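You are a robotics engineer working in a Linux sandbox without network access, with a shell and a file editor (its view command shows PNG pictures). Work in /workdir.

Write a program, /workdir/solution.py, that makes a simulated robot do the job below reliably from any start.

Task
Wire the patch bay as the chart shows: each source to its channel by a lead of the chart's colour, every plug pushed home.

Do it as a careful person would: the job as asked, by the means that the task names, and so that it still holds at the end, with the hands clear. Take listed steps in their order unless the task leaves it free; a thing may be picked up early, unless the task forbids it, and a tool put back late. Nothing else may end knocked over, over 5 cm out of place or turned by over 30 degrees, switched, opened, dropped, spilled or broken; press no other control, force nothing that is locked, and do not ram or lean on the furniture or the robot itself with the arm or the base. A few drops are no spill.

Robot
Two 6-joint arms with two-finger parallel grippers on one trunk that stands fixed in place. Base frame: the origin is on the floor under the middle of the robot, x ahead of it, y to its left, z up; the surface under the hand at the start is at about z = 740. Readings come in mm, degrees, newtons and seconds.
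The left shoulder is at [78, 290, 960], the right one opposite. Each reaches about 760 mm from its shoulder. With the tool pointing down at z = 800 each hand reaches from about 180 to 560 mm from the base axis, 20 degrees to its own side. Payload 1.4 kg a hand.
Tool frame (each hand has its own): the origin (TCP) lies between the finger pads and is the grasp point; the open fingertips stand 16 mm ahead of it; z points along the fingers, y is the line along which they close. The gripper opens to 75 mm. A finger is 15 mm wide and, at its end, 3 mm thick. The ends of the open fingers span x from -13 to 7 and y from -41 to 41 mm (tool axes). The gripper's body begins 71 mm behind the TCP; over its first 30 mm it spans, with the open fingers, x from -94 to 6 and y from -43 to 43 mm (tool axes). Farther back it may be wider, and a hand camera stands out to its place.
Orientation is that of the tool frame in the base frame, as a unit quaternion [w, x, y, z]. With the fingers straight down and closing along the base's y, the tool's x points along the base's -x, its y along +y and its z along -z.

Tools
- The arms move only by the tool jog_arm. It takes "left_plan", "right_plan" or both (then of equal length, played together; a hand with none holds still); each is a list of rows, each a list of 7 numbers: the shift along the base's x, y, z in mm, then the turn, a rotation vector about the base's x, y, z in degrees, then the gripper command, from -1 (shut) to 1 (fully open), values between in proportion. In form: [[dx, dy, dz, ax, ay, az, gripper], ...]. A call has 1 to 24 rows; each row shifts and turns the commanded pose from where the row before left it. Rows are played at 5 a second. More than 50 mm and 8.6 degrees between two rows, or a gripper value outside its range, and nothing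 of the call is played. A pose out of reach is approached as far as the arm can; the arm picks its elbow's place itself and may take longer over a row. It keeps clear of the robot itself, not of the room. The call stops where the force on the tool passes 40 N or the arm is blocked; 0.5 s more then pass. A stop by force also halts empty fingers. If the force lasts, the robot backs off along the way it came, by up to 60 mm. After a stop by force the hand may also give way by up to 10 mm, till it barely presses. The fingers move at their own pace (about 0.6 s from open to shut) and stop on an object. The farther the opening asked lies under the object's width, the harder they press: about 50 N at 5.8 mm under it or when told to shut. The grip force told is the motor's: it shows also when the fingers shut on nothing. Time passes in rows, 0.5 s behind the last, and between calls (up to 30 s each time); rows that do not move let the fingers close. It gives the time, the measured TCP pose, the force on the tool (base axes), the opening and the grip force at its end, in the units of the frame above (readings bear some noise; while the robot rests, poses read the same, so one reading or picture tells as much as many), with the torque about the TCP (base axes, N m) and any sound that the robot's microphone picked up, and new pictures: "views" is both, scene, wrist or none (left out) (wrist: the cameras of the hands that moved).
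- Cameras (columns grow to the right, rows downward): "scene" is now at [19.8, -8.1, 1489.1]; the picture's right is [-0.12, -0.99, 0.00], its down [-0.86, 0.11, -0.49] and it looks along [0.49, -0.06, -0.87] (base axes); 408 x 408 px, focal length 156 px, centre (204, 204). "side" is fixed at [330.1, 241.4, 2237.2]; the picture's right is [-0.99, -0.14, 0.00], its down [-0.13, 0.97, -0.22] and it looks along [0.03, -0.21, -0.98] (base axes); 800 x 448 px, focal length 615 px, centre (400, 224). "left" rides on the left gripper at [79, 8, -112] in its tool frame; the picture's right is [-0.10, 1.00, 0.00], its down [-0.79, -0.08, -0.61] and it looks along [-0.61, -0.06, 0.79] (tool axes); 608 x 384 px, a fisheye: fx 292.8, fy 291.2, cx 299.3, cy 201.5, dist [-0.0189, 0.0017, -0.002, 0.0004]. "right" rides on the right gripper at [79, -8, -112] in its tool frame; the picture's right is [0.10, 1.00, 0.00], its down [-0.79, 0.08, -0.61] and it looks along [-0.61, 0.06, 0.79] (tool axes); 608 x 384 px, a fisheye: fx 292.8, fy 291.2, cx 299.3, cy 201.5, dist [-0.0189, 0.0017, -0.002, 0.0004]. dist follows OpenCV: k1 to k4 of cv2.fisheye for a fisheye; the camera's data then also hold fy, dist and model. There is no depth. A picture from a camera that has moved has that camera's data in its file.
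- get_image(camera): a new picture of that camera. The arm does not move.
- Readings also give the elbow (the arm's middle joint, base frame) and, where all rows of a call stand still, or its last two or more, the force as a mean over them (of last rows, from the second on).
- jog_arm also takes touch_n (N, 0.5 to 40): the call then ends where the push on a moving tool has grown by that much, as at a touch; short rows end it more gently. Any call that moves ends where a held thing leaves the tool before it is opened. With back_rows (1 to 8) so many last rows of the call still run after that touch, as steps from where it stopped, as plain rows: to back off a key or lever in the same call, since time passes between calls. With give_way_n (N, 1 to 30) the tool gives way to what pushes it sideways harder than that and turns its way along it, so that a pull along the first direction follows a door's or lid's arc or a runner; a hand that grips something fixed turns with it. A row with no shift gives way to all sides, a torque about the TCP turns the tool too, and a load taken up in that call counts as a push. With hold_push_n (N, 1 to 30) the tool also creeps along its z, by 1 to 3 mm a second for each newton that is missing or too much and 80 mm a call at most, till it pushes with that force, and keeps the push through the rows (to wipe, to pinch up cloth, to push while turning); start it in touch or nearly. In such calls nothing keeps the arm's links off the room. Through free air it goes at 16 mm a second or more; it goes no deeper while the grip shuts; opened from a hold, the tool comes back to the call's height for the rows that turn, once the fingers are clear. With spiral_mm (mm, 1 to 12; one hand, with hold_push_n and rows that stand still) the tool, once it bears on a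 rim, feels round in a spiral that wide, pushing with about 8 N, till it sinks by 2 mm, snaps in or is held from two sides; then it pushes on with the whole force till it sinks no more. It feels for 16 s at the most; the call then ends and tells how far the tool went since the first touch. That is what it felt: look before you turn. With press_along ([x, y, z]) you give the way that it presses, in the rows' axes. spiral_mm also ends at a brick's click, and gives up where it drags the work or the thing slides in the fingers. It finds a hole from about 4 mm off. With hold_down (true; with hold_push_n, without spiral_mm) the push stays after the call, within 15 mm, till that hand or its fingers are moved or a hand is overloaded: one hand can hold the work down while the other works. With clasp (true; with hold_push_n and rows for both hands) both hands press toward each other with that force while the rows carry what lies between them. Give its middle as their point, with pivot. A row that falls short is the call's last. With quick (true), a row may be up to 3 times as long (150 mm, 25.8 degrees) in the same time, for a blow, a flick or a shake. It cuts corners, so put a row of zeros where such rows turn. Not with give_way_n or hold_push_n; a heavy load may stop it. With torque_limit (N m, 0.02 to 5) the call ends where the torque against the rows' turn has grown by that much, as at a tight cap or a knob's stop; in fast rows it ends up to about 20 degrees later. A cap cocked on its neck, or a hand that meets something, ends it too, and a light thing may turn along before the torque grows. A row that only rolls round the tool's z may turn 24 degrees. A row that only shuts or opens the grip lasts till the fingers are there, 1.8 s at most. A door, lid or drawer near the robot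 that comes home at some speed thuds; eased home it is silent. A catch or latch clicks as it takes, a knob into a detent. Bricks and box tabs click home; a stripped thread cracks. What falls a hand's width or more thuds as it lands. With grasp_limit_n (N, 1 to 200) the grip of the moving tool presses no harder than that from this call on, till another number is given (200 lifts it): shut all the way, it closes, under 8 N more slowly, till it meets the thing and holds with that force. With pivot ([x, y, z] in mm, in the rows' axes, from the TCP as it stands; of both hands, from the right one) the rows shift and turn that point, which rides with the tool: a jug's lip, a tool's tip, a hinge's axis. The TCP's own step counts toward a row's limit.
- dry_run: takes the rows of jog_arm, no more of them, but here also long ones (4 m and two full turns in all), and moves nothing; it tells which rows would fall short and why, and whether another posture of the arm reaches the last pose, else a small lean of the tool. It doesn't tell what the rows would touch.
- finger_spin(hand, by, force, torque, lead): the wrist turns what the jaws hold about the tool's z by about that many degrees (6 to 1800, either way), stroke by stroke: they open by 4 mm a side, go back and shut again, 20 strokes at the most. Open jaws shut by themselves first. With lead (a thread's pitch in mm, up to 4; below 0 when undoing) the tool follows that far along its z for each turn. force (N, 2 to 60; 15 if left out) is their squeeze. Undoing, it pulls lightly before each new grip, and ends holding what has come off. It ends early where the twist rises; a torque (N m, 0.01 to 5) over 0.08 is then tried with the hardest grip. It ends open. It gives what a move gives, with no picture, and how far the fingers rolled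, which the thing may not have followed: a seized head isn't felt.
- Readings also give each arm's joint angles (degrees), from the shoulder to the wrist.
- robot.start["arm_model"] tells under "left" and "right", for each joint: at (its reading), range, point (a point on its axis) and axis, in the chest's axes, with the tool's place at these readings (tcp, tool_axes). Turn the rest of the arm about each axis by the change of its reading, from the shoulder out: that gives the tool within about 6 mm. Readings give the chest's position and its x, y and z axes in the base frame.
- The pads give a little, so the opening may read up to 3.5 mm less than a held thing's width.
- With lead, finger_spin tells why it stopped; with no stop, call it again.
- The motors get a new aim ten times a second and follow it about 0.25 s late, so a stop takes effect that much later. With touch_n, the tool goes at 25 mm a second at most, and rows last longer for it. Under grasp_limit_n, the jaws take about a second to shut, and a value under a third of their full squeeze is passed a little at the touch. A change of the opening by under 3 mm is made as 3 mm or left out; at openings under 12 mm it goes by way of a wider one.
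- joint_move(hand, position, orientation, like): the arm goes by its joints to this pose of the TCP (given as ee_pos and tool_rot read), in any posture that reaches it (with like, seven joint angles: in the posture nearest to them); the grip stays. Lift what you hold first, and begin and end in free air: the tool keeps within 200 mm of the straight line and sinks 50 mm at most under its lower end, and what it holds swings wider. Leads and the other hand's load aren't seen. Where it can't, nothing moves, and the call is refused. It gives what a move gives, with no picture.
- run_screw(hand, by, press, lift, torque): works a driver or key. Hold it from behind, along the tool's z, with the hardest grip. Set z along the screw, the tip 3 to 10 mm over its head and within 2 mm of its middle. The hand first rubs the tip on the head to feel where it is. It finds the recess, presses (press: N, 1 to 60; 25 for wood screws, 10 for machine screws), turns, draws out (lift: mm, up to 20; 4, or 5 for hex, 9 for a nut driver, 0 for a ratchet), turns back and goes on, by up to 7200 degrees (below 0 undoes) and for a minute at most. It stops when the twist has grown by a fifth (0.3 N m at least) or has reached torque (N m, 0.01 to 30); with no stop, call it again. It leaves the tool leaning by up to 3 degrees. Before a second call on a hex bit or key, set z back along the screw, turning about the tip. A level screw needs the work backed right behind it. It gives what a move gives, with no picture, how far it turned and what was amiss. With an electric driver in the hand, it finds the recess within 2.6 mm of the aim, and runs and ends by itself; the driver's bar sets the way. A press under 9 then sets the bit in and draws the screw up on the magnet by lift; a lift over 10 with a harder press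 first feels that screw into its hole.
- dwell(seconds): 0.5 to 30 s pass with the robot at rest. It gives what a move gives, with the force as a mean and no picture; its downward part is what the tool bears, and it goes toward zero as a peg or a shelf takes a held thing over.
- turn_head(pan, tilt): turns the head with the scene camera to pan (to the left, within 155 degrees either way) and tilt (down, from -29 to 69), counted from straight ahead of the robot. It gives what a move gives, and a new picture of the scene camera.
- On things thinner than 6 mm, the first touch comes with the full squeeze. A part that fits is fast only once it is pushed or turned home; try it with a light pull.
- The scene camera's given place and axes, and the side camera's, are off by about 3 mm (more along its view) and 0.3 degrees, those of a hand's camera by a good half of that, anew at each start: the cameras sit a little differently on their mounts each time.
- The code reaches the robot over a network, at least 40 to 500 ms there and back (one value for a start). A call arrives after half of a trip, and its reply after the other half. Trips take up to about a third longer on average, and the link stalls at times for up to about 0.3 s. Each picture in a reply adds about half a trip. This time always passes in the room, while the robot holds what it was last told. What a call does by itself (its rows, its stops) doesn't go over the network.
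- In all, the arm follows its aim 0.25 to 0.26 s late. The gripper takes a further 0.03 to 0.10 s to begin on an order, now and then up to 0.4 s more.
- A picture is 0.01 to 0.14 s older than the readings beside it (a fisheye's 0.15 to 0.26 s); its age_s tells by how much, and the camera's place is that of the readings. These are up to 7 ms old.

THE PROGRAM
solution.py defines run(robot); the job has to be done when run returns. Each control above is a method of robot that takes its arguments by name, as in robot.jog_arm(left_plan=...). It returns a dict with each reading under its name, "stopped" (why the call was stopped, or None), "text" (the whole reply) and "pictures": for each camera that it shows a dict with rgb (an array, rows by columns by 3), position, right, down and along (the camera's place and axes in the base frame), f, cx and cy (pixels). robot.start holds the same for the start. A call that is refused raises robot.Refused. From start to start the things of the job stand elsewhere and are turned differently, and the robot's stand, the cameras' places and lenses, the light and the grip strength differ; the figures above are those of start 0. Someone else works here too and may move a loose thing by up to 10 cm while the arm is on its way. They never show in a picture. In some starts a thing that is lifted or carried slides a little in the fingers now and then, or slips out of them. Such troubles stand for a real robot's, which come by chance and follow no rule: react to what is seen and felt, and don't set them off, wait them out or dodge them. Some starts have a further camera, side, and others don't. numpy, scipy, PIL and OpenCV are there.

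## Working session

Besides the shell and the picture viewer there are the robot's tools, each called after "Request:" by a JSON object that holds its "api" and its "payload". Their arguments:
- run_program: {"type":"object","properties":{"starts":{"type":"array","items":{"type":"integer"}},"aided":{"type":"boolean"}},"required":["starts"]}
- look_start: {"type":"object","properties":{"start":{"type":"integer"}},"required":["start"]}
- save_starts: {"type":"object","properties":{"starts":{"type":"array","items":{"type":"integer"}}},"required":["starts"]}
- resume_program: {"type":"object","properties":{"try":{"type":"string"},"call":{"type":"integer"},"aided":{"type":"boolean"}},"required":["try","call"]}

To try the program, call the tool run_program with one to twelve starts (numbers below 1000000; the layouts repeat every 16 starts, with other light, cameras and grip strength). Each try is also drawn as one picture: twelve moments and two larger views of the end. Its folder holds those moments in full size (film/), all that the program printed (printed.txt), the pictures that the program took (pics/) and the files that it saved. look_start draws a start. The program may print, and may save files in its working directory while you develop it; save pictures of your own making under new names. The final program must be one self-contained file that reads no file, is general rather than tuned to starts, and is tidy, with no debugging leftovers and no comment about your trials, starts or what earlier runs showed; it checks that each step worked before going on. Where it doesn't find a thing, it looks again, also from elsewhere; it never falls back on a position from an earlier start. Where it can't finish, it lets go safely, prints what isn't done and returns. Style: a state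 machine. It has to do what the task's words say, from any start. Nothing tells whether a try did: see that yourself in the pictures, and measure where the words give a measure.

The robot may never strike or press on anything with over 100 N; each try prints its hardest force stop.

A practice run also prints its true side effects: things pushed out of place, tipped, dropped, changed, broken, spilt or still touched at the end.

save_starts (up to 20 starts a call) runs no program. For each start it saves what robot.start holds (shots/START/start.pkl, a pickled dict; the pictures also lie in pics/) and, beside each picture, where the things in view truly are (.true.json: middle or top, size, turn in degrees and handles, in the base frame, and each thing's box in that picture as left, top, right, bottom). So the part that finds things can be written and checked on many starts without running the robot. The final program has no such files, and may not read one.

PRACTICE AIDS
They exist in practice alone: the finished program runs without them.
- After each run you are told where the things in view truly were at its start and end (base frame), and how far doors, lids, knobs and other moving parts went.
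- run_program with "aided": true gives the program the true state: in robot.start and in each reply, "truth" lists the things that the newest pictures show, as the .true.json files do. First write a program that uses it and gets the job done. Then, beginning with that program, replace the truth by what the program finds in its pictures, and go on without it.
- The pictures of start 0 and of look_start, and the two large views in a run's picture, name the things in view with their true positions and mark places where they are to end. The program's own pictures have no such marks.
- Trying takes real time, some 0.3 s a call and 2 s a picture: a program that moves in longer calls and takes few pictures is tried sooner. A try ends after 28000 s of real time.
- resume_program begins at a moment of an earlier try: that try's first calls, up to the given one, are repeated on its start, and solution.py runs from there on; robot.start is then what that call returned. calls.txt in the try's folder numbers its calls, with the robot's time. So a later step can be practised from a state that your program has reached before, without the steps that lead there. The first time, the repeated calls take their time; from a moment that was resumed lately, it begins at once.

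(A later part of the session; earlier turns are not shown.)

```bash
cd /workdir && cat src/f_chart.py && cat work/t112.py && grep -n "chart" src/k_job.py src/h_cell.py
```

```text
# ---------------------------------------------------------------------------
# The chart
# ---------------------------------------------------------------------------

Wire = collections.namedtuple("Wire", "jacks colour")


def dot_rows(dots, weights):
    """Straight, evenly spaced rows of one dot a column, best first, each from left to right."""
    rows = []
    for a, b in itertools.permutations(dots, 2):
        span = b - a
        pitch = np.linalg.norm(span) / (COLUMNS - 1)
        if pitch < 20 or span[0] < 4 * abs(span[1]):
            continue
        along, across = ((dots - a) @ np.array([unit(span), unit(span)[::-1] * [1, -1]]).T).T
        places = np.arange(COLUMNS)[:, None]
        for bow in (-0.024, -0.012, 0.0, 0.012, 0.024):
            distance = np.hypot(along - pitch * (places + bow * places * (COLUMNS - 1 - places)), 2 * across)
            if distance.min(1).max() < 0.2 * pitch:
                rows.append((weights[distance.argmin(1)].min(), tuple(distance.argmin(1))))
    return [dots[list(row)] for _, row in sorted(set(rows), reverse=True)]


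def read_chart(view, bay):
    """The chart's wires, or None if it can't be read."""
    y, z = np.meshgrid(np.arange(400, -400, -1.25), np.arange(480, 80, -1.25))
    uv = view.project(bay(np.stack([0 * y + 200, y, z], -1)))
    light = sample(view.rgb.max(-1).astype(np.float32), uv)
    paper = cv2.GaussianBlur(cv2.dilate(light, np.ones((21, 21))), (0, 0), 5) + 10
    solid = cv2.GaussianBlur(cv2.erode(1 - light / paper, cv2.getStructuringElement(cv2.MORPH_ELLIPSE, (5, 5))), (0, 0), 1.5)
    spot = (solid - cv2.GaussianBlur(solid, (0, 0), 6)) * view.clear(uv)
    rows, columns = np.nonzero((spot == cv2.dilate(spot, np.ones((11, 11)))) & (spot > 0.15))
    order = np.argsort(-spot[rows, columns])[:70]
    dots = np.column_stack([columns, rows])[order].astype(float)
    tints = [sample(np.clip(view.layer(colour) / 0.3, 0, 1), uv) for colour in COLOURS]
    shares = np.linspace(0.15, 0.85, 24)[:, None]
    for upper, lower in itertools.permutations(dot_rows(dots, spot[rows, columns][order])[:4], 2):
        if np.min(lower[:, 1] - upper[:, 1]) < 20:
            continue
        lines = upper[:, None, None] + shares * (lower[None, :, None] - upper[:, None, None])
        inked = np.array([sample(image, lines) for image in tints])
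        own = inked.mean(-1)
        score = np.minimum(inked.max(0).mean(-1), 1.5 * own.max(0))
        sources, channels = linear_sum_assignment(-score)
        if score[sources, channels].min() > 0.6:
            return [Wire((int(source), COLUMNS + int(channel)), COLOURS[own[:, source, channel].argmax()])
                    for source, channel in zip(sources, channels)]
    return None
exec(open('/workdir/work/dbg.py').read())
if not os.path.exists('/workdir/work/charts.pkl'):
    out=[]
    for d in sorted(glob.glob('/workdir/runs/02[258]_*')+glob.glob('/workdir/runs/03[0124]_*')):
        try: L=open(d+'/out.txt').read().split('\n')[:90]
        except Exception: continue
        cs={int(l[1:].split()[0]) for l in L if 'look_from/travel' in l and 'PIC' in l and float(re.findall(r'\[(.*?)\]',l)[2].split()[1])>45 and float(re.findall(r'\[(.*?)\]',l)[1].split()[2])>1080}
        vs=[]; bay=None
        try:
          for r in load(d):
            if r['kind']=='state': bay=pickle.loads(zlib.decompress(r['blob'])).bay; break
            if r['call'] in cs: vs.append((r['call'],r['view']))
        except Exception as e: print(d,e); continue
        for c,v in vs:
            if bay: out.append(((d.split('/')[-1],c),{k:(x if k!='layers' else {'clear':x['clear'].astype(bool)}) for k,x in v.__dict__.items() if k!='camera'},(v.camera.origin,v.camera.axes),(bay.origin,bay.axes)))
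    pickle.dump(out,open('/workdir/work/charts.pkl','wb'))
def charts():
    for k,d,c,b in pickle.load(open('/workdir/work/charts.pkl','rb')):
        v=object.__new__(View); v.__dict__.update(d); v.layers={'clear':np.float32(d['layers']['clear'])}; v.camera=Frame(*c); yield k,v,Frame(*b)
TRUE=[Wire((i,9+j),COLOURS[i//3]) for i,j in enumerate((1,3,0,5,2,7,4,8,6))]
_lsa=linear_sum_assignment; S=[]
def linear_sum_assignment(m):
    a,b=_lsa(m); t=-m[range(9),[1,3,0,5,2,7,4,8,6]]; o=-m.copy(); o[range(9),[1,3,0,5,2,7,4,8,6]]=0; S.append((t.min(),int(t.argmin()),o.max())); return a,b
def degrade(v,blur,sat,cast=(1,1,1)):
    im=v.rgb.astype(np.float32)
    if blur: im=cv2.GaussianBlur(im,(0,0),blur)
    g=im.mean(-1,keepdims=True); v.rgb=np.clip((g+sat*(im-g))*cast+(blur>0)*np.random.randn(*im.shape)*2,0,255).astype(np.uint8)
res=[]
for k,v,bay in charts():
    if len(sys.argv)>1: degrade(v,*eval(sys.argv[1]))
    S.clear(); c=read_chart(v,bay); res.append((max(S,default=(0,0,0)),k,'ok' if c==TRUE else 'none' if c is None else 'WRONG'))
print(collections.Counter(r[2] for r in res),'true min pct',np.percentile([r[0][0] for r in res],[5,25,50]),'false max',np.percentile([r[0][2] for r in res],[50,95,100]))
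for r in sorted(res)[:14]+[r for r in res if r[2]=='WRONG'][:5]: print('%.2f %d %.2f'%r[0],*r[1:])
src/k_job.py:62:    def read_chart_state(self):
src/k_job.py:63:        if self.again("chart") > 3:
src/k_job.py:66:        for view in self.chart_views():
src/k_job.py:67:            chart = read_chart(view, self.bay)
src/k_job.py:68:            if chart is not None and chart in readings:
src/k_job.py:69:                self.chart = chart
src/k_job.py:71:            readings.append(chart)
src/k_job.py:72:        raise Setback("no two pictures of the chart gave the same reading")
src/k_job.py:395:        faults = [] if self.chart else ["the bay and its chart couldn't be read"]
src/k_job.py:396:        for wire in self.chart:
src/k_job.py:402:        print("Not done: " + "; ".join(faults) if faults else "The bay is wired as the chart shows.")
src/h_cell.py:28:        """Boxes, in the bay's frame, round the bay, the chart and the plugs in their jacks."""
src/h_cell.py:38:        """Go to a pose over the top of things, and round the front of the chart."""
src/h_cell.py:114:    def chart_views(self):
```

```bash
cd /workdir && timeout 300 python3 work/sum.py 034 2>&1 | head -150
```

```text
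== 034_start1120 
  [23] U5r+0 (-144,73,117)>(-124,-105,-60) e6 s24/34/34 D31 mate(-122,-120,-63) [62] L3l+0 (-122,-120,-63) e6 s28/36 D32 
  [97] L5l-47 (-65,291,-90)>(-106,200,62) e5 s21/29/32/31 D32 D31 mate(-113,160,64) [134] U7r+0 (-113,160,64) e3 s22/29/30 D31 
  [166] L4r+0 (-136,-201,104)g0,-20>(-124,149,60) e3 s24/32/33 D30 mate(-122,165,61) [199] U2r+0 (-122,165,61) e3 s23/33/33 D31 
  [227] U4l+0 (-199,288,-97)g0,10>(-90,244,62) held(x5 p2.0 b5.8) e3 s24/35/36 D31 mate(-130,192,73) [261] L6r+0 (-130,192,73) held(x-6 p1.2 b7.8) e3 s29/32/31 D30 
  [294] U3r+0 (196,-321,91)g-7,-40>(-120,193,60) bot(-10 q0.8) bot(9 q0.6) bot(-9 q0.8) held(x-8 p-4.1 b7.1) e6 s24/33/33 D30 mate(-129,214,63) [348] L1l+0 (-129,214,63)g0,-10 e3 s25/30/36 D31 
  [378] L7r+47 (-56,-293,99)g0,-20>(-90,-288,-62) e3 s26 !!403:SEAT: the right arm: stopped in row 7 (right hand): the force on the t!! D27 D29 D30 mate(-110,-250,-66) [435] U9r+0 (-110,-250,-66) e3 s22/23/28/29/31 D31 
  [466] L8r+0 (55,-291,94)g0,-10>(-90,-332,-62) e3 s23/33/31 D30 mate(-122,-277,-66) [500] U6r+0 (-122,-277,-66) e3 s22/35/34 D31 
  [531] L2l-47 (3,325,-82)>(-90,332,62) e3 s24/36/34 D33 D31 mate(-116,295,70) [568] U1l+0 (-116,295,70) e3 s21/32/36 D31 
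  [597] U8r+0 SHIFTl (210,308,-73)g48,7,20>(-90,-332,-62) 
  [623] U8r+0 (-83,299,86)g0,-10>(-90,-332,-62) held(x-6 p1.3 b7.9) e3 s20/24/28/30/31 D30 mate(-126,-285,-75) [663] L9r+47 (-126,-285,-75) e4 s21/31/30 D29 D30 
  INSPECT !!705:The bay is wired as the chart shows.!! END t=2029 real=3852
== 034_start1122 
  [24] L6r+0 (-90,52,55)>(-124,60,60) bot(8 q0.5) held(x-7 p0.5 b8.3) e3 s20/24/32/33 D31 mate(-127,76,63) [67] U4r+0 (-127,76,63) e5 s22/28/34/35 D31 
  [99] L5l+0 (-187,173,-81)>(-106,200,62) e6 s32/35 D30 mate(-97,175,84) [136] U7r+0 (-97,175,84) e3 s22/26/28/30/33 D31 
  [170] L4r-47 SHIFTr (145,-287,126)g35,0,-140>(-90,244,62) 
  [187] L4r-47 (-124,-187,116)g0,-30>(-90,244,62) bot(4 q0.5) e5 s33/35 D31 D30 mate(-116,214,69) [228] U2r+0 (-116,214,69) e5 s26/33/32 D31 
  [263] L3l+0 (-190,276,-89)>(-90,288,62) held(x5 p2.8 b4.9) e4 s28/36 D31 mate(-120,232,63) [299] U5r+0 (-120,232,63) e3 s23/35/32 D30 
  [332] L7r+47 (-88,-279,98)g0,-30>(-90,-288,-62) e3 s28/32/32 D29 D31 mate(-108,-246,-65) [367] U9r+0 (-108,-246,-65) e3 s22/26/29/29 D26 D27 D30 
  [417] L8r+0 (9,-341,104)g0,-30>(-90,-332,-62) e5 s22/32/33 D31 mate(-128,-272,-66) [453] U6r+0 (-128,-272,-66) e6 s18/23/33/34 D30 
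  [491] U3r+0 SHIFTr (67,-335,165)g20,0,-180>(-120,193,60) held(x-12 p-20.7 b8.7) 
  [518] U8r+0 SHIFTl (131,318,-59)g35,0,0>(-90,-332,-62) held(x5 p9.5 b3.1) 
  [547] U8r+0 (-100,305,97)g0,-10>(-90,-332,-62) e6 s24/32 !!582:SEAT: the right arm: stopped in row 17 (right hand): the arm was block!! D31 mate(-121,-280,-71) [593] L9r+47 (-121,-280,-71) held(x7 p2.0 b6.5) e4 s22/30/33 D29 D31 
  [625] U3r+0 (36,-377,57)>(-120,193,60) bot(8 q0.6) e3 s24/33/32 D30 mate(-147,218,57) [667] L1l+0 (-147,218,57)g0,-10 e9 s29/37 D31 
  [708] L2l-47 (-13,305,-94)>(-90,332,62) held(x5 p5.5 b4.8) e4 s27/33/35 D32 D31 mate(-157,263,94) [744] U1r+47 (-157,263,94) e6 s25 !!771:SEAT: the bay's front doesn't show!! D31 
  INSPECT !!791:The bay is wired as the chart shows.!! END t=2303 real=4287
== 034_start1123 
  [23] L6r+0 (-109,87,83)>(-124,61,60) held(x-4 p6.5 b8.3) e3 s22/30/33 D31 mate(-145,71,71) [59] U4r+0 (-145,71,71) bot(-6 q0.6) e5 s32/33 D31 
  [96] L4r+47 (-154,-154,81)>(-112,-156,-62) e3 s26/28 !!121:SEAT: the right arm: stopped in row 8 (right hand): the force on the t!! D30 mate(-123,-131,-68) [132] U2l+0 (-123,-131,-68) e3 s24/32/35 D31 
  [168] L5l+0 (-11,245,-98)>(-124,-104,-60) e5 s23/29/32/33 D30 mate(-150,-122,-69) [208] U7l+0 (-150,-122,-69) bot(-8 q0.8) bot(7 q0.8) e5 s27/34/34 D31 
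  [255] L7r+47 (-46,-295,94)g0,-10>(-90,-287,-62) e3 s22 !!281:SEAT: the right arm: stopped in row 8 (right hand): the force on the t!! D23 D28 D30 mate(-110,-254,-66) [315] U9r+0 (-110,-254,-66) e3 s20/29/29 D30 
  [343] L8r+0 (31,-289,102)g0,-20>(-90,-332,-62) e3 s22/28/31/31 D30 mate(-117,-277,-63) [377] U6r+0 (-117,-277,-63) e3 s22/30/32/32 D31 
  [411] L3l+0 (-136,266,-101)g0,10>(-90,287,62) e3 s24/35/34 D31 mate(-126,227,69) [447] U5r+0 (-126,227,69) bot(-6 q0.6) e3 s31/31 D30 
  [487] L2l-47 (20,292,-85)>(-104,237,60) e5 s26/36/34 D32 D31 mate(-115,250,63) [526] U1l+0 (-115,250,63) e3 s26/37/37 D31 
  [554] L1l-47 SHIFTr (141,-312,79)g48,0,-20>(-90,376,62) 
  [572] L1l-47 SHIFTr (55,-341,116)g5,0,-180>(-90,376,62) held(x-7 p-39.6 b3.1) 
  [604] L1l-47 (-112,30,-74)>(-90,376,62) held(x-4 p4.9 b2.2) e3 s18/24/34/35 D32 D31 mate(-78,331,52) [641] U3l+0 (-78,331,52) bot(4 q0.5) held(x7 p0.2 b6.9) e3 s27/33/34 D30 
  [673] L9r+47 SHIFTl (185,284,-108)g48,7,50>(-90,-376,-62) 
  [692] L9r+47 SHIFTl (209,344,-53)g48,0,10>(-90,-376,-62) 
  [717] L9r+47 (-93,308,75)g-14,0>(-90,-376,-62) 
  [722] L9r+47 SHIFTr (-102,326,72)g48,0,0>(-90,-376,-62) 
  [746] L9r+47 (-49,264,46)g0,-10>(-90,-376,-62) 
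  [749] L9r+47 SHIFTl (0,250,49)g5,0,30>(-90,-376,-62) !!759:PICK: the fingers didn't close on the plug alone!! 
  [765] L9r+47 (-50,263,43)g0,-10>(-90,-376,-62) 
  [768] L9r+47 SHIFTr (-43,288,45)g48,0,0>(-90,-376,-62) held(x-5 p-6.6 b7.8) 
  [796] L9r+47 (-1,-336,-11)>(-90,-376,-62) e3 s30/29 D29 D31 mate(-108,-295,-71) [833] U8r+0 (-108,-295,-71) e3 s27/33/31 D29 D31 
  INSPECT 15:28 D30 
  INSPECT !!884:The bay is wired as the chart shows.!! END t=2820 real=4797
== 034_start1124 
  [23] U4r+0 (-138,-17,113)g0,-10>(-124,-61,-60) e3 s23/33/32 D31 mate(-130,-77,-67) [60] L6r+0 (-130,-77,-67) e3 s22/32/33 D31 
  [89] L4l-47 (-108,165,-99)>(-124,149,60) e3 s26/34/34 D32 D31 mate(-133,173,70) [125] U2r+0 (-133,173,70) e5 s29/32/32 D31 
  [157] L5l+0 (-61,341,-91)>(-106,200,62) e3 s33/34 D30 mate(-126,154,71) [190] U7r+0 (-126,154,71) bot(-5 q0.5) e4 s25/33/32 D31 
  [224] L3l+0 (-177,267,-77)>(-90,287,62) e3 s34/34 D31 mate(-114,234,63) [257] U5r+0 (-114,234,63) e3 s27/32/32 D30 
  [289] U3r+0 (-175,-196,89)g0,-20>(-120,193,60) e5 s27/32/31 D31 mate(-123,211,66) [325] L1l+0 (-123,211,66)g0,-20 e4 s28/33/35 D31 
  [355] L7r+47 (-122,-187,97)g0,-20>(-90,-288,-61) e3 s25 !!380:SEAT: the right arm: stopped in row 8 (right hand): the force on the t!! D27 !!402:SHOVE: the right arm: stopped in row 14 (right hand): the held thing l!! D30 mate(-125,-256,-72) [413] U9r+0 (-125,-256,-72) e3 s22/32/32 D30 
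  [443] L8r+0 (7,-300,88)g0,-20>(-90,-332,-61) e3 s22/25/28/28 D27 D27 !!496:SHOVE: the left arm: stopped in row 15 (right hand): the held thing le!! D30 mate(-121,-272,-64) [507] U6r+0 (-121,-272,-64) e3 s23/33/34 D30 
  [538] U8r+0 SHIFTl (174,298,-100)g48,7,30>(-90,-332,-61) 
  [541] U8r+0 SHIFTl (162,295,-109)g48,7,40>(-90,-332,-61) held(x-4 p-5.0 b2.4) 
  [566] U8r+0 (-110,382,77)>(-90,-332,-61) bot(-8 q0.7) e3 s23/32/33 D30 mate(-106,-280,-65) [613] L9r+47 (-106,-280,-65) e2 s29/33 D30 D30 
  [641] L2l-47 SHIFTr (85,-306,73)g20,-7,0>(-90,331,62) 
  [658] L2l-47 SHIFTr (118,-319,79)g5,-14,0>(-90,331,62) 
  [677] L2l-47 SHIFTr (73,-337,82)g5,7,-180>(-90,331,62) held(x-8 p-39.0 b1.7) 
  [706] L2l-47 (-77,239,-19)>(-90,331,62) held(x-2 p-9.7 b9.2) e3 s23/31/32 D33 D30 mate(-66,315,53) [740] U1l+0 (-66,315,53) e6 s34/35 D31 
  INSPECT !!783:The bay is wired as the chart shows.!! END t=2190 real=3910
== 034_start1125 
  [22] U1r+47 (-191,-229,75)>(-123,70,-60) e3 s21/32/31 D30 D29 mate(-121,52,-64) [57] L2l+0 (-121,52,-64) e3 s27/34/36 D30 
  [88] U4r+0 (-143,-37,121)>(-111,-156,-62) e5 s33/33 D31 mate(-126,-106,-70) [124] L6l+0 (-126,-106,-70) e6 s37/37 D31 
  [157] L4r+47 (130,-334,102)g-7,-30>(-111,-156,-62) bot(9 q0.5) held(x7 p1.8 b6.9) e3 s24/30/30 D30 D30 mate(-130,-131,-75) [196] U2l+0 (-130,-131,-75) e5 s20/39/39 D30 
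  [231] L5l+0 (3,302,-79)>(-124,-105,-60) e2 s29/35 D30 mate(-132,-133,-62) [266] U7l+0 (-132,-133,-62) e3 s24/34/35 D31 
  [297] L3l+0 (-140,265,-99)g0,10>(-90,287,62) e6 s28/36 D30 mate(-110,228,60) [333] U5r+0 (-110,228,60) held(x5 p-2.4 b7.4) e3 s22/32/33 D30 
  [367] L1l-47 (52,313,-89)>(-90,375,62) held(x6 p1.8 b5.4) e3 s22/31/37 D32 D31 mate(-119,337,69) [404] U3l+0 (-119,337,69) bot(7 q0.5) bot(-7 q0.7) held(x-6 p-0.7 b6.6) e2 s25/32/36 D30 
  [442] L7r+47 (-106,-245,87)>(-90,-288,-62) e3 s32/34 D30 D30 mate(-108,-251,-63) [478] U9r+0 (-108,-251,-63) e3 s24/32/33 D30 
  [507] L8r+0 (27,-319,86)>(-90,-332,-62) e3 s24/33/35 D30 mate(-118,-270,-63) [542] U6r+0 (-118,-270,-63) e6 s25/35/33 D30 
  [575] L9r+47 SHIFTl (220,299,-90)g48,7,30>(-90,-376,-62) 
  [592] L9r+47 SHIFTl (223,338,-60)g48,0,10>(-90,-376,-62) held(x-6 p-5.3 b6.2) 
  [619] L9r+47 (-136,298,90)g0,-10>(-90,-376,-62) e3 s34/35 D30 D30 mate(-105,-347,-65) [658] U8r+0 (-105,-347,-65) e3 s16/21/24/24/29 D26 D27 !!705:SHOVE: the left arm: stopped in row 4 (right hand): the held thing lef!! D30 
  INSPECT !!729:The bay is wired as the chart shows.!! END t=2207 real=3932
== 034_start1126 
  [23] L3r+0 (-78,113,97)>(-123,-17,-59) e5 s25/32/32 D30 mate(-119,-29,-57) [62] U5r+0 (-119,-29,-57) e6 s22/30 !!86:SEAT: the right arm: stopped in row 17 (right hand): the arm was block!! D31 
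  [96] L4r+0 (-122,-179,104)g0,-30>(-112,-155,-62) bot(-16 q0.7) e3 s22/30/32/32 D30 mate(-129,-97,-59) [138] U2r+0 (-129,-97,-59) e3 s32/34 D30 
  [167] L5r+47 (-56,-286,95)g0,-30>(-106,-199,-62) e6 s26/28 !!196:SEAT: the right arm: stopped in row 8 (right hand): the force on the t!! D28 D28 D31 mate(-111,-161,-67) [228] U7r+0 (-111,-161,-67) held(x6 p1.5 b6.3) e3 s20/23/25/26/29 D26 D28 D29 D30 
  [280] L7r+47 SHIFTl (22,301,-94)g20,0,0>(-89,-288,-62) held(x4 p25.0 b4.5) 
  [302] L6r+0 (-71,244,-86)g0,40>(-90,-243,-62) bot(9 q0.5) bot(9 q0.6) bot(-6 q0.7) held(x-14 p-1.3 b7.0) !!327:PICK: the blue plug sits badly in the fingers!! 
  [347] L6r+0 (-124,389,56)>(-90,-243,-62) e3 s22/27/31/31 D30 mate(-112,-184,-62) [386] U4r+0 (-112,-184,-62) e6 s20/26/31/32/32 D30 
  [421] L7r+47 SHIFTl (166,318,-100)g48,7,20>(-89,-288,-62) 
  [424] L7r+47 SHIFTl (168,325,-107)g48,14,20>(-89,-288,-62) 
  [443] L7r+47 SHIFTl (117,326,-95)g48,0,10>(-89,-288,-62) 
  [445] L7r+47 SHIFTl (109,331,-102)g20,7,0>(-89,-288,-62) 
  [463] L7r+47 SHIFTl (72,328,-103)g20,0,0>(-89,-288,-62) bot(8 q0.8) held(x-0 p26.1 b5.5) 
  [497] L7r+47 (-30,384,22)>(-89,-288,-62) bot(7 q0.5) e3 s22/31/32 D29 D30 mate(-95,-254,-66) [536] U9r+0 (-95,-254,-66) e3 s28/32/33 D30 
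  [565] L8r+0 (-20,-309,85)g-7,-30>(-89,-332,-62) e3 s21/31/32 D30 mate(-102,-270,-53) [601] U6r+0 (-102,-270,-53) e3 s24/33/33 D29 
  [631] U8r+0 (-103,446,98)>(-89,-332,-62) e3 s32/32 D29 mate(-99,-281,-60) [667] L9r+47 (-99,-281,-60) e3 s30/34 D29 D30 
  [696] U3r+0 SHIFTr (115,-326,50)g48,-7,-50>(-89,288,62) bot(-11 q0.6) 
  [731] U3r+0 (72,-364,-48)>(-89,288,62) e3 s21/30 !!757:SEAT: the right arm: stopped in row 17 (right hand): the arm was block!! D31 mate(-118,240,67) [771] L1l+0 (-118,240,67)g0,-30 bot(6 q0.5) e6 s27/38/37 D30 
  [804] L2l-47 (24,301,-95)>(-89,332,62) bot(10 q0.7) bot(-7 q0.7) bot(7 q0.7) held(x7 p2.3 b6.2) e3 s20/28/36/35 D32 D30 mate(-123,293,73) [853] U1r+22 (-123,293,73) e3 s21/31/31 D29 D31 
  INSPECT !!898:The bay is wired as the chart shows.!! END t=2479 real=4533
== 034_start1127 
  [23] U4r+0 (-128,72,81)>(-124,-61,-60) e2 s21/33/33 D32 mate(-114,-93,-62) [56] L6l+0 (-114,-93,-62) e6 s27/36/36 D31 
  [90] L4r+47 (-114,-210,87)>(-112,-156,-61) e3 s19/28 !!115:SEAT: the right arm: stopped in row 9 (right hand): the force on the t!! D28 !!143:SHOVE: the left arm: stopped in row 5 (right hand): the held thing lef!! D30 mate(-132,-133,-74) [154] U2l+0 (-132,-133,-74) e3 s27/36/35 D31 
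  [189] L5l+0 (-28,296,-112)g0,20>(-124,-105,-60) e3 s29/34 D30 mate(-109,-122,-52) [224] U7l+0 (-109,-122,-52) e3 s26/34/34 D31 
  [255] L7r+47 SHIFTl (221,300,-69)g48,7,20>(-90,-287,-61) 
  [273] L7r+47 SHIFTl (225,354,-47)g48,7,10>(-90,-287,-61) bot(-9 q0.8) 
  [305] L7r+47 (-111,270,90)>(-90,-287,-61) bot(-6 q0.7) e3 s21/31/31 D30 D30 mate(-123,-249,-67) [354] U9r+0 (-123,-249,-67) e3 s21/24/31/32/33 D31 
  [385] L8r+0 (80,-322,96)g0,-10>(-90,-332,-61) e4 s21/21/27/26/29 D29 D30 mate(-132,-283,-68) [424] U6r+0 (-132,-283,-68) e4 s22/30/32/33 D31 
  [457] L3l+0 (-192,210,-59)g0,-10>(-120,193,60) e4 s26/36/36 D31 mate(-120,204,63) [493] U5r+0 (-120,204,63) e2 s32/31 D30 
  [524] L9r+47 (6,-312,95)g0,-10>(-90,-376,-61) e4 s23/31/30 D29 D31 mate(-115,-336,-68) [559] U8r+0 (-115,-336,-68) !!564:PICK: the right arm: stopped in row 1 (right hand): the force on the t!! mate(-120,-338,-70) [571] U8r+0 (-120,-338,-70)g0,-10 e3 s20/31/30 D29 
  [602] L2l-47 (44,360,21)>(-90,332,62) e3 s28/35/37 D32 D31 mate(-120,288,63) [637] U1l+0 (-120,288,63) e3 s28/36/35 D31 
  [666] L1l-47 SHIFTr (171,-282,130)g35,7,-150>(-90,376,62) 
  [683] L1l-47 SHIFTr (87,-324,163)g20,0,-180>(-90,376,62) 
  [696] L1l-47 SHIFTr (194,-246,100)g35,-7,-30>(-90,376,62) 
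  [715] L1l-47 SHIFTr (138,-282,102)g20,-7,0>(-90,376,62) held(x-1 p22.8 b4.6) 
  [741] L1l-47 (-149,-276,-88)>(-90,376,62) 
  [746] L1l-47 (-143,-291,-86)g0,10>(-90,376,62) held(x4 p7.1 b2.0) e5 s22/30/35 D32 D31 mate(-109,349,66) [784] U3l+0 (-109,349,66) e3 s24/33/35 D30 
  INSPECT !!826:The bay is wired as the chart shows.!! END t=2426 real=4303
== 034_start1128 
  [23] L6r+0 (-57,120,93)g0,-10>(-124,61,60) e3 s23/32/31 D30 mate(-121,64,58) [58] U4r+0 (-121,64,58) e4 s22/31/31 D31 
  [88] L5l+0 (-107,255,-100)>(-124,104,60) e4 s22/29/33 D31 mate(-119,121,57) [123] U7r+0 (-119,121,57) e4 s19/28/32/32 D30 
  [157] L4r+47 (-120,-192,68)>(-124,149,60) e5 s23/26 !!184:SEAT: the right arm: stopped in row 8 (right hand): the force on the t!! D28 D29 D30 mate(-118,162,54) [216] U2r+0 (-118,162,54) e3 s24/32/34 D31 
  [244] L3l+0 (-185,189,-82)g0,-10>(-90,288,62) e3 s28/35 D31 mate(-125,239,67) [277] U5r+0 (-125,239,67) e3 s23/30/32/31 !!308:SEAT: the left arm: the arm would meet the other arm!! D31 
  [317] U3r+0 (172,-316,75)g-7,-20>(-120,193,60) e3 s22/31/31 D30 mate(-119,230,64) [354] L1l+0 (-119,230,64)g0,-10 e4 s29/38 D31 
  [383] L7r+47 (-74,-334,95)g0,-30>(-90,-288,-62) bot(-6 q0.7) e3 s21/24 !!416:SEAT: the right arm: stopped in row 8 (right hand): the force on the t!! D24 D29 D30 mate(-143,-234,-71) [450] U9r+0 (-143,-234,-71) e4 s21/27/31/32 D30 
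  [480] L8r+0 (-11,-291,85)g0,-10>(-90,-331,-62) e3 s22/30/30 D30 mate(-121,-269,-61) [515] U6r+0 (-121,-269,-61) !!520:PICK: the right arm: stopped in row 2 (right hand): the force on the t!! mate(-123,-269,-60) [527] U6r+0 (-123,-269,-60)g0,-10 e3 s25/31/33 D31 
  [558] L9r+47 SHIFTl (175,315,-89)g35,7,10>(-90,-375,-62) bot(8 q0.8) bot(-7 q0.9) bot(6 q0.9) held(x8 p8.4 b4.1) 
  [600] L9r+47 (-88,300,71)>(-90,-375,-62) e3 s30/32/30 D29 D30 mate(-117,-345,-67) [639] U8r+0 (-117,-345,-67) e9 s20/25/29/32/31 D30 
  [680] L2l-47 (0,321,-94)>(-90,332,62) e3 s24/32/33 D31 D31 mate(-109,292,58) [716] U1l+0 (-109,292,58) e3 s24/34/34 D31 
  INSPECT !!757:The bay is wired as the chart shows.!! END t=1972 real=3728
== 034_start1130 
  [26] L6r+0 (-117,81,107)>(-123,61,60) e3 s23/30/34 D31 mate(-111,68,57) [61] U4r+0 (-111,68,57) e3 s27/33/35 D31 
  [89] L4r+47 (-97,-142,94)>(-111,-156,-62) e3 s19/22/27/27/27 D26 D27 D30 D30 mate(-123,-54,-92) [153] U2l+0 (-123,-54,-92)g0,-10 bot(7 q0.8) bot(-6 q0.7) held(x-8 p-6.1 b8.9) e5 s25/32/36 D31 
  [194] L5l+0 (-5,293,-83)>(-124,-105,-60) e3 s29/34 D30 !!244:FIND_MATE: the other plug of the lead in channel 5 doesn't show!! mateNONE UNPLUG s32 
  [281] L5r+0 (-45,-130,70)>(-124,-105,-60) e3 s22/31/32 D30 mate(-137,-123,-62) [319] U7r+0 (-137,-123,-62) bot(7 q0.7) e2 s22/33/32 D30 
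  [355] L3l+0 (-126,247,-131)g0,30>(-89,288,62) bot(7 q0.8) e5 s25/36/37 D31 mate(-116,232,63) [398] U5r+0 (-116,232,63) e3 s23/32/31 D30 
  [433] L2l-47 (43,302,-95)>(-90,332,62) e3 s25/31/36 D32 D31 mate(-133,252,94) [469] U1l+0 (-133,252,94)g0,-20 e3 s24/33/36 D30 
  [498] L7r+47 (-41,-188,30)>(-89,-288,-62) e3 s25/33/32 D29 D30 mate(-89,-142,-99) [534] U9r+0 (-89,-142,-99)g7,40 bot(12 q0.5) bot(15 q0.8) bot(-12 q0.8) held(x-13 p-0.4 b5.8) !!561:PICK: the yellow plug sits badly in the fingers!! mate(-105,-151,-58) [572] U9r+0 (-105,-151,-58) e3 s22/31/35 D30 
  [602] L8r+0 (21,-284,96)g0,-10>(-90,-332,-62) bot(7 q0.5) held(x7 p1.1 b7.4) e3 s24/36/36 D30 mate(-118,-275,-65) [637] U6r+0 (-118,-275,-65) e2 s21/33/34 D30 
  [667] L1l-47 SHIFTr (101,-330,91)g5,-14,0>(-90,376,62) 
  [686] L1l-47 SHIFTr (137,-332,85)g48,-7,-30>(-90,376,62) 
  [705] L1l-47 SHIFTr (78,-338,62)g35,0,0>(-90,376,62) held(x-2 p7.5 b5.8) 
  [733] L1l-47 (-127,-194,-59)g0,-10>(-90,376,62) bot(-6 q0.5) e3 s25/31/38 D31 D30 mate(-96,238,95) [781] U3r+0 (-96,238,95)g-7,-20 e4 s32/32 D30 
  [815] U8r+0 SHIFTl (172,294,-78)g48,7,20>(-90,-332,-62) held(x0 p-7.3 b4.8) 
  [845] U8r+0 (-111,191,38)>(-90,-332,-62) held(x-4 p3.3 b4.3) e3 s25/31/31 D29 mate(-152,-258,-67) [885] L9r+47 (-152,-258,-67) e2 s22/32/32 D29 D30 
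  INSPECT 6:28 !!927:The bay is wired as the chart shows.!! END t=2437 real=4512
== 034_start1131 
  [35] L3r+0 (-105,33,111)>(-112,-112,-62) e3 s24/34/34 D31 mate(-141,-70,-71) [70] U5l-22 (-141,-70,-71) e3 s28/37/37 D32 D32 
  [102] L5l-47 (111,339,-75)>(-106,200,62) e4 s25/34/33 D33 D31 mate(-136,186,69) [139] U7r+0 (-136,186,69) e4 s20/26/32/31 D31 
  [172] U4l+0 (-78,172,-91)>(-90,244,62) e3 s26/38/37 D31 mate(-101,154,59) [207] L6r+0 (-101,154,59)g0,10 bot(-8 q0.7) bot(-3 q0.5) e3 s22/30/31 D30 
  [245] L7r+47 (-127,295,94)>(-120,-193,-60) bot(-6 q0.7) e3 s23/29 !!278:SEAT: the right arm: stopped in row 8 (right hand): the force on the t!! D30 mate(-149,-232,-68) [289] U9r+0 (-149,-232,-68) e3 s22/27/30/30 D30 
  [320] L4l-47 (30,305,-87)>(-90,244,62) bot(10 q0.7) bot(-9 q0.8) held(x5 p1.5 b6.9) e3 s23/33/36 D32 D30 mate(-120,205,77) [370] U2r+22 (-120,205,77) e3 s20/28/32/30 D31 D31 
  [402] U3r+0 (-79,-207,72)>(-90,288,62) e4 s22/30/30 D30 mate(-119,237,68) [440] L1l+0 (-119,237,68)g0,-20 bot(6 q0.5) e3 s28/36 D31 
  [476] L8r+0 (107,-311,110)g-7,-40>(-90,-332,-62) held(x-4 p-2.1 b2.8) e3 s22/31/30 D30 mate(-115,-266,-63) [514] U6r+0 (-115,-266,-63) e4 s21/32/32 D30 
```

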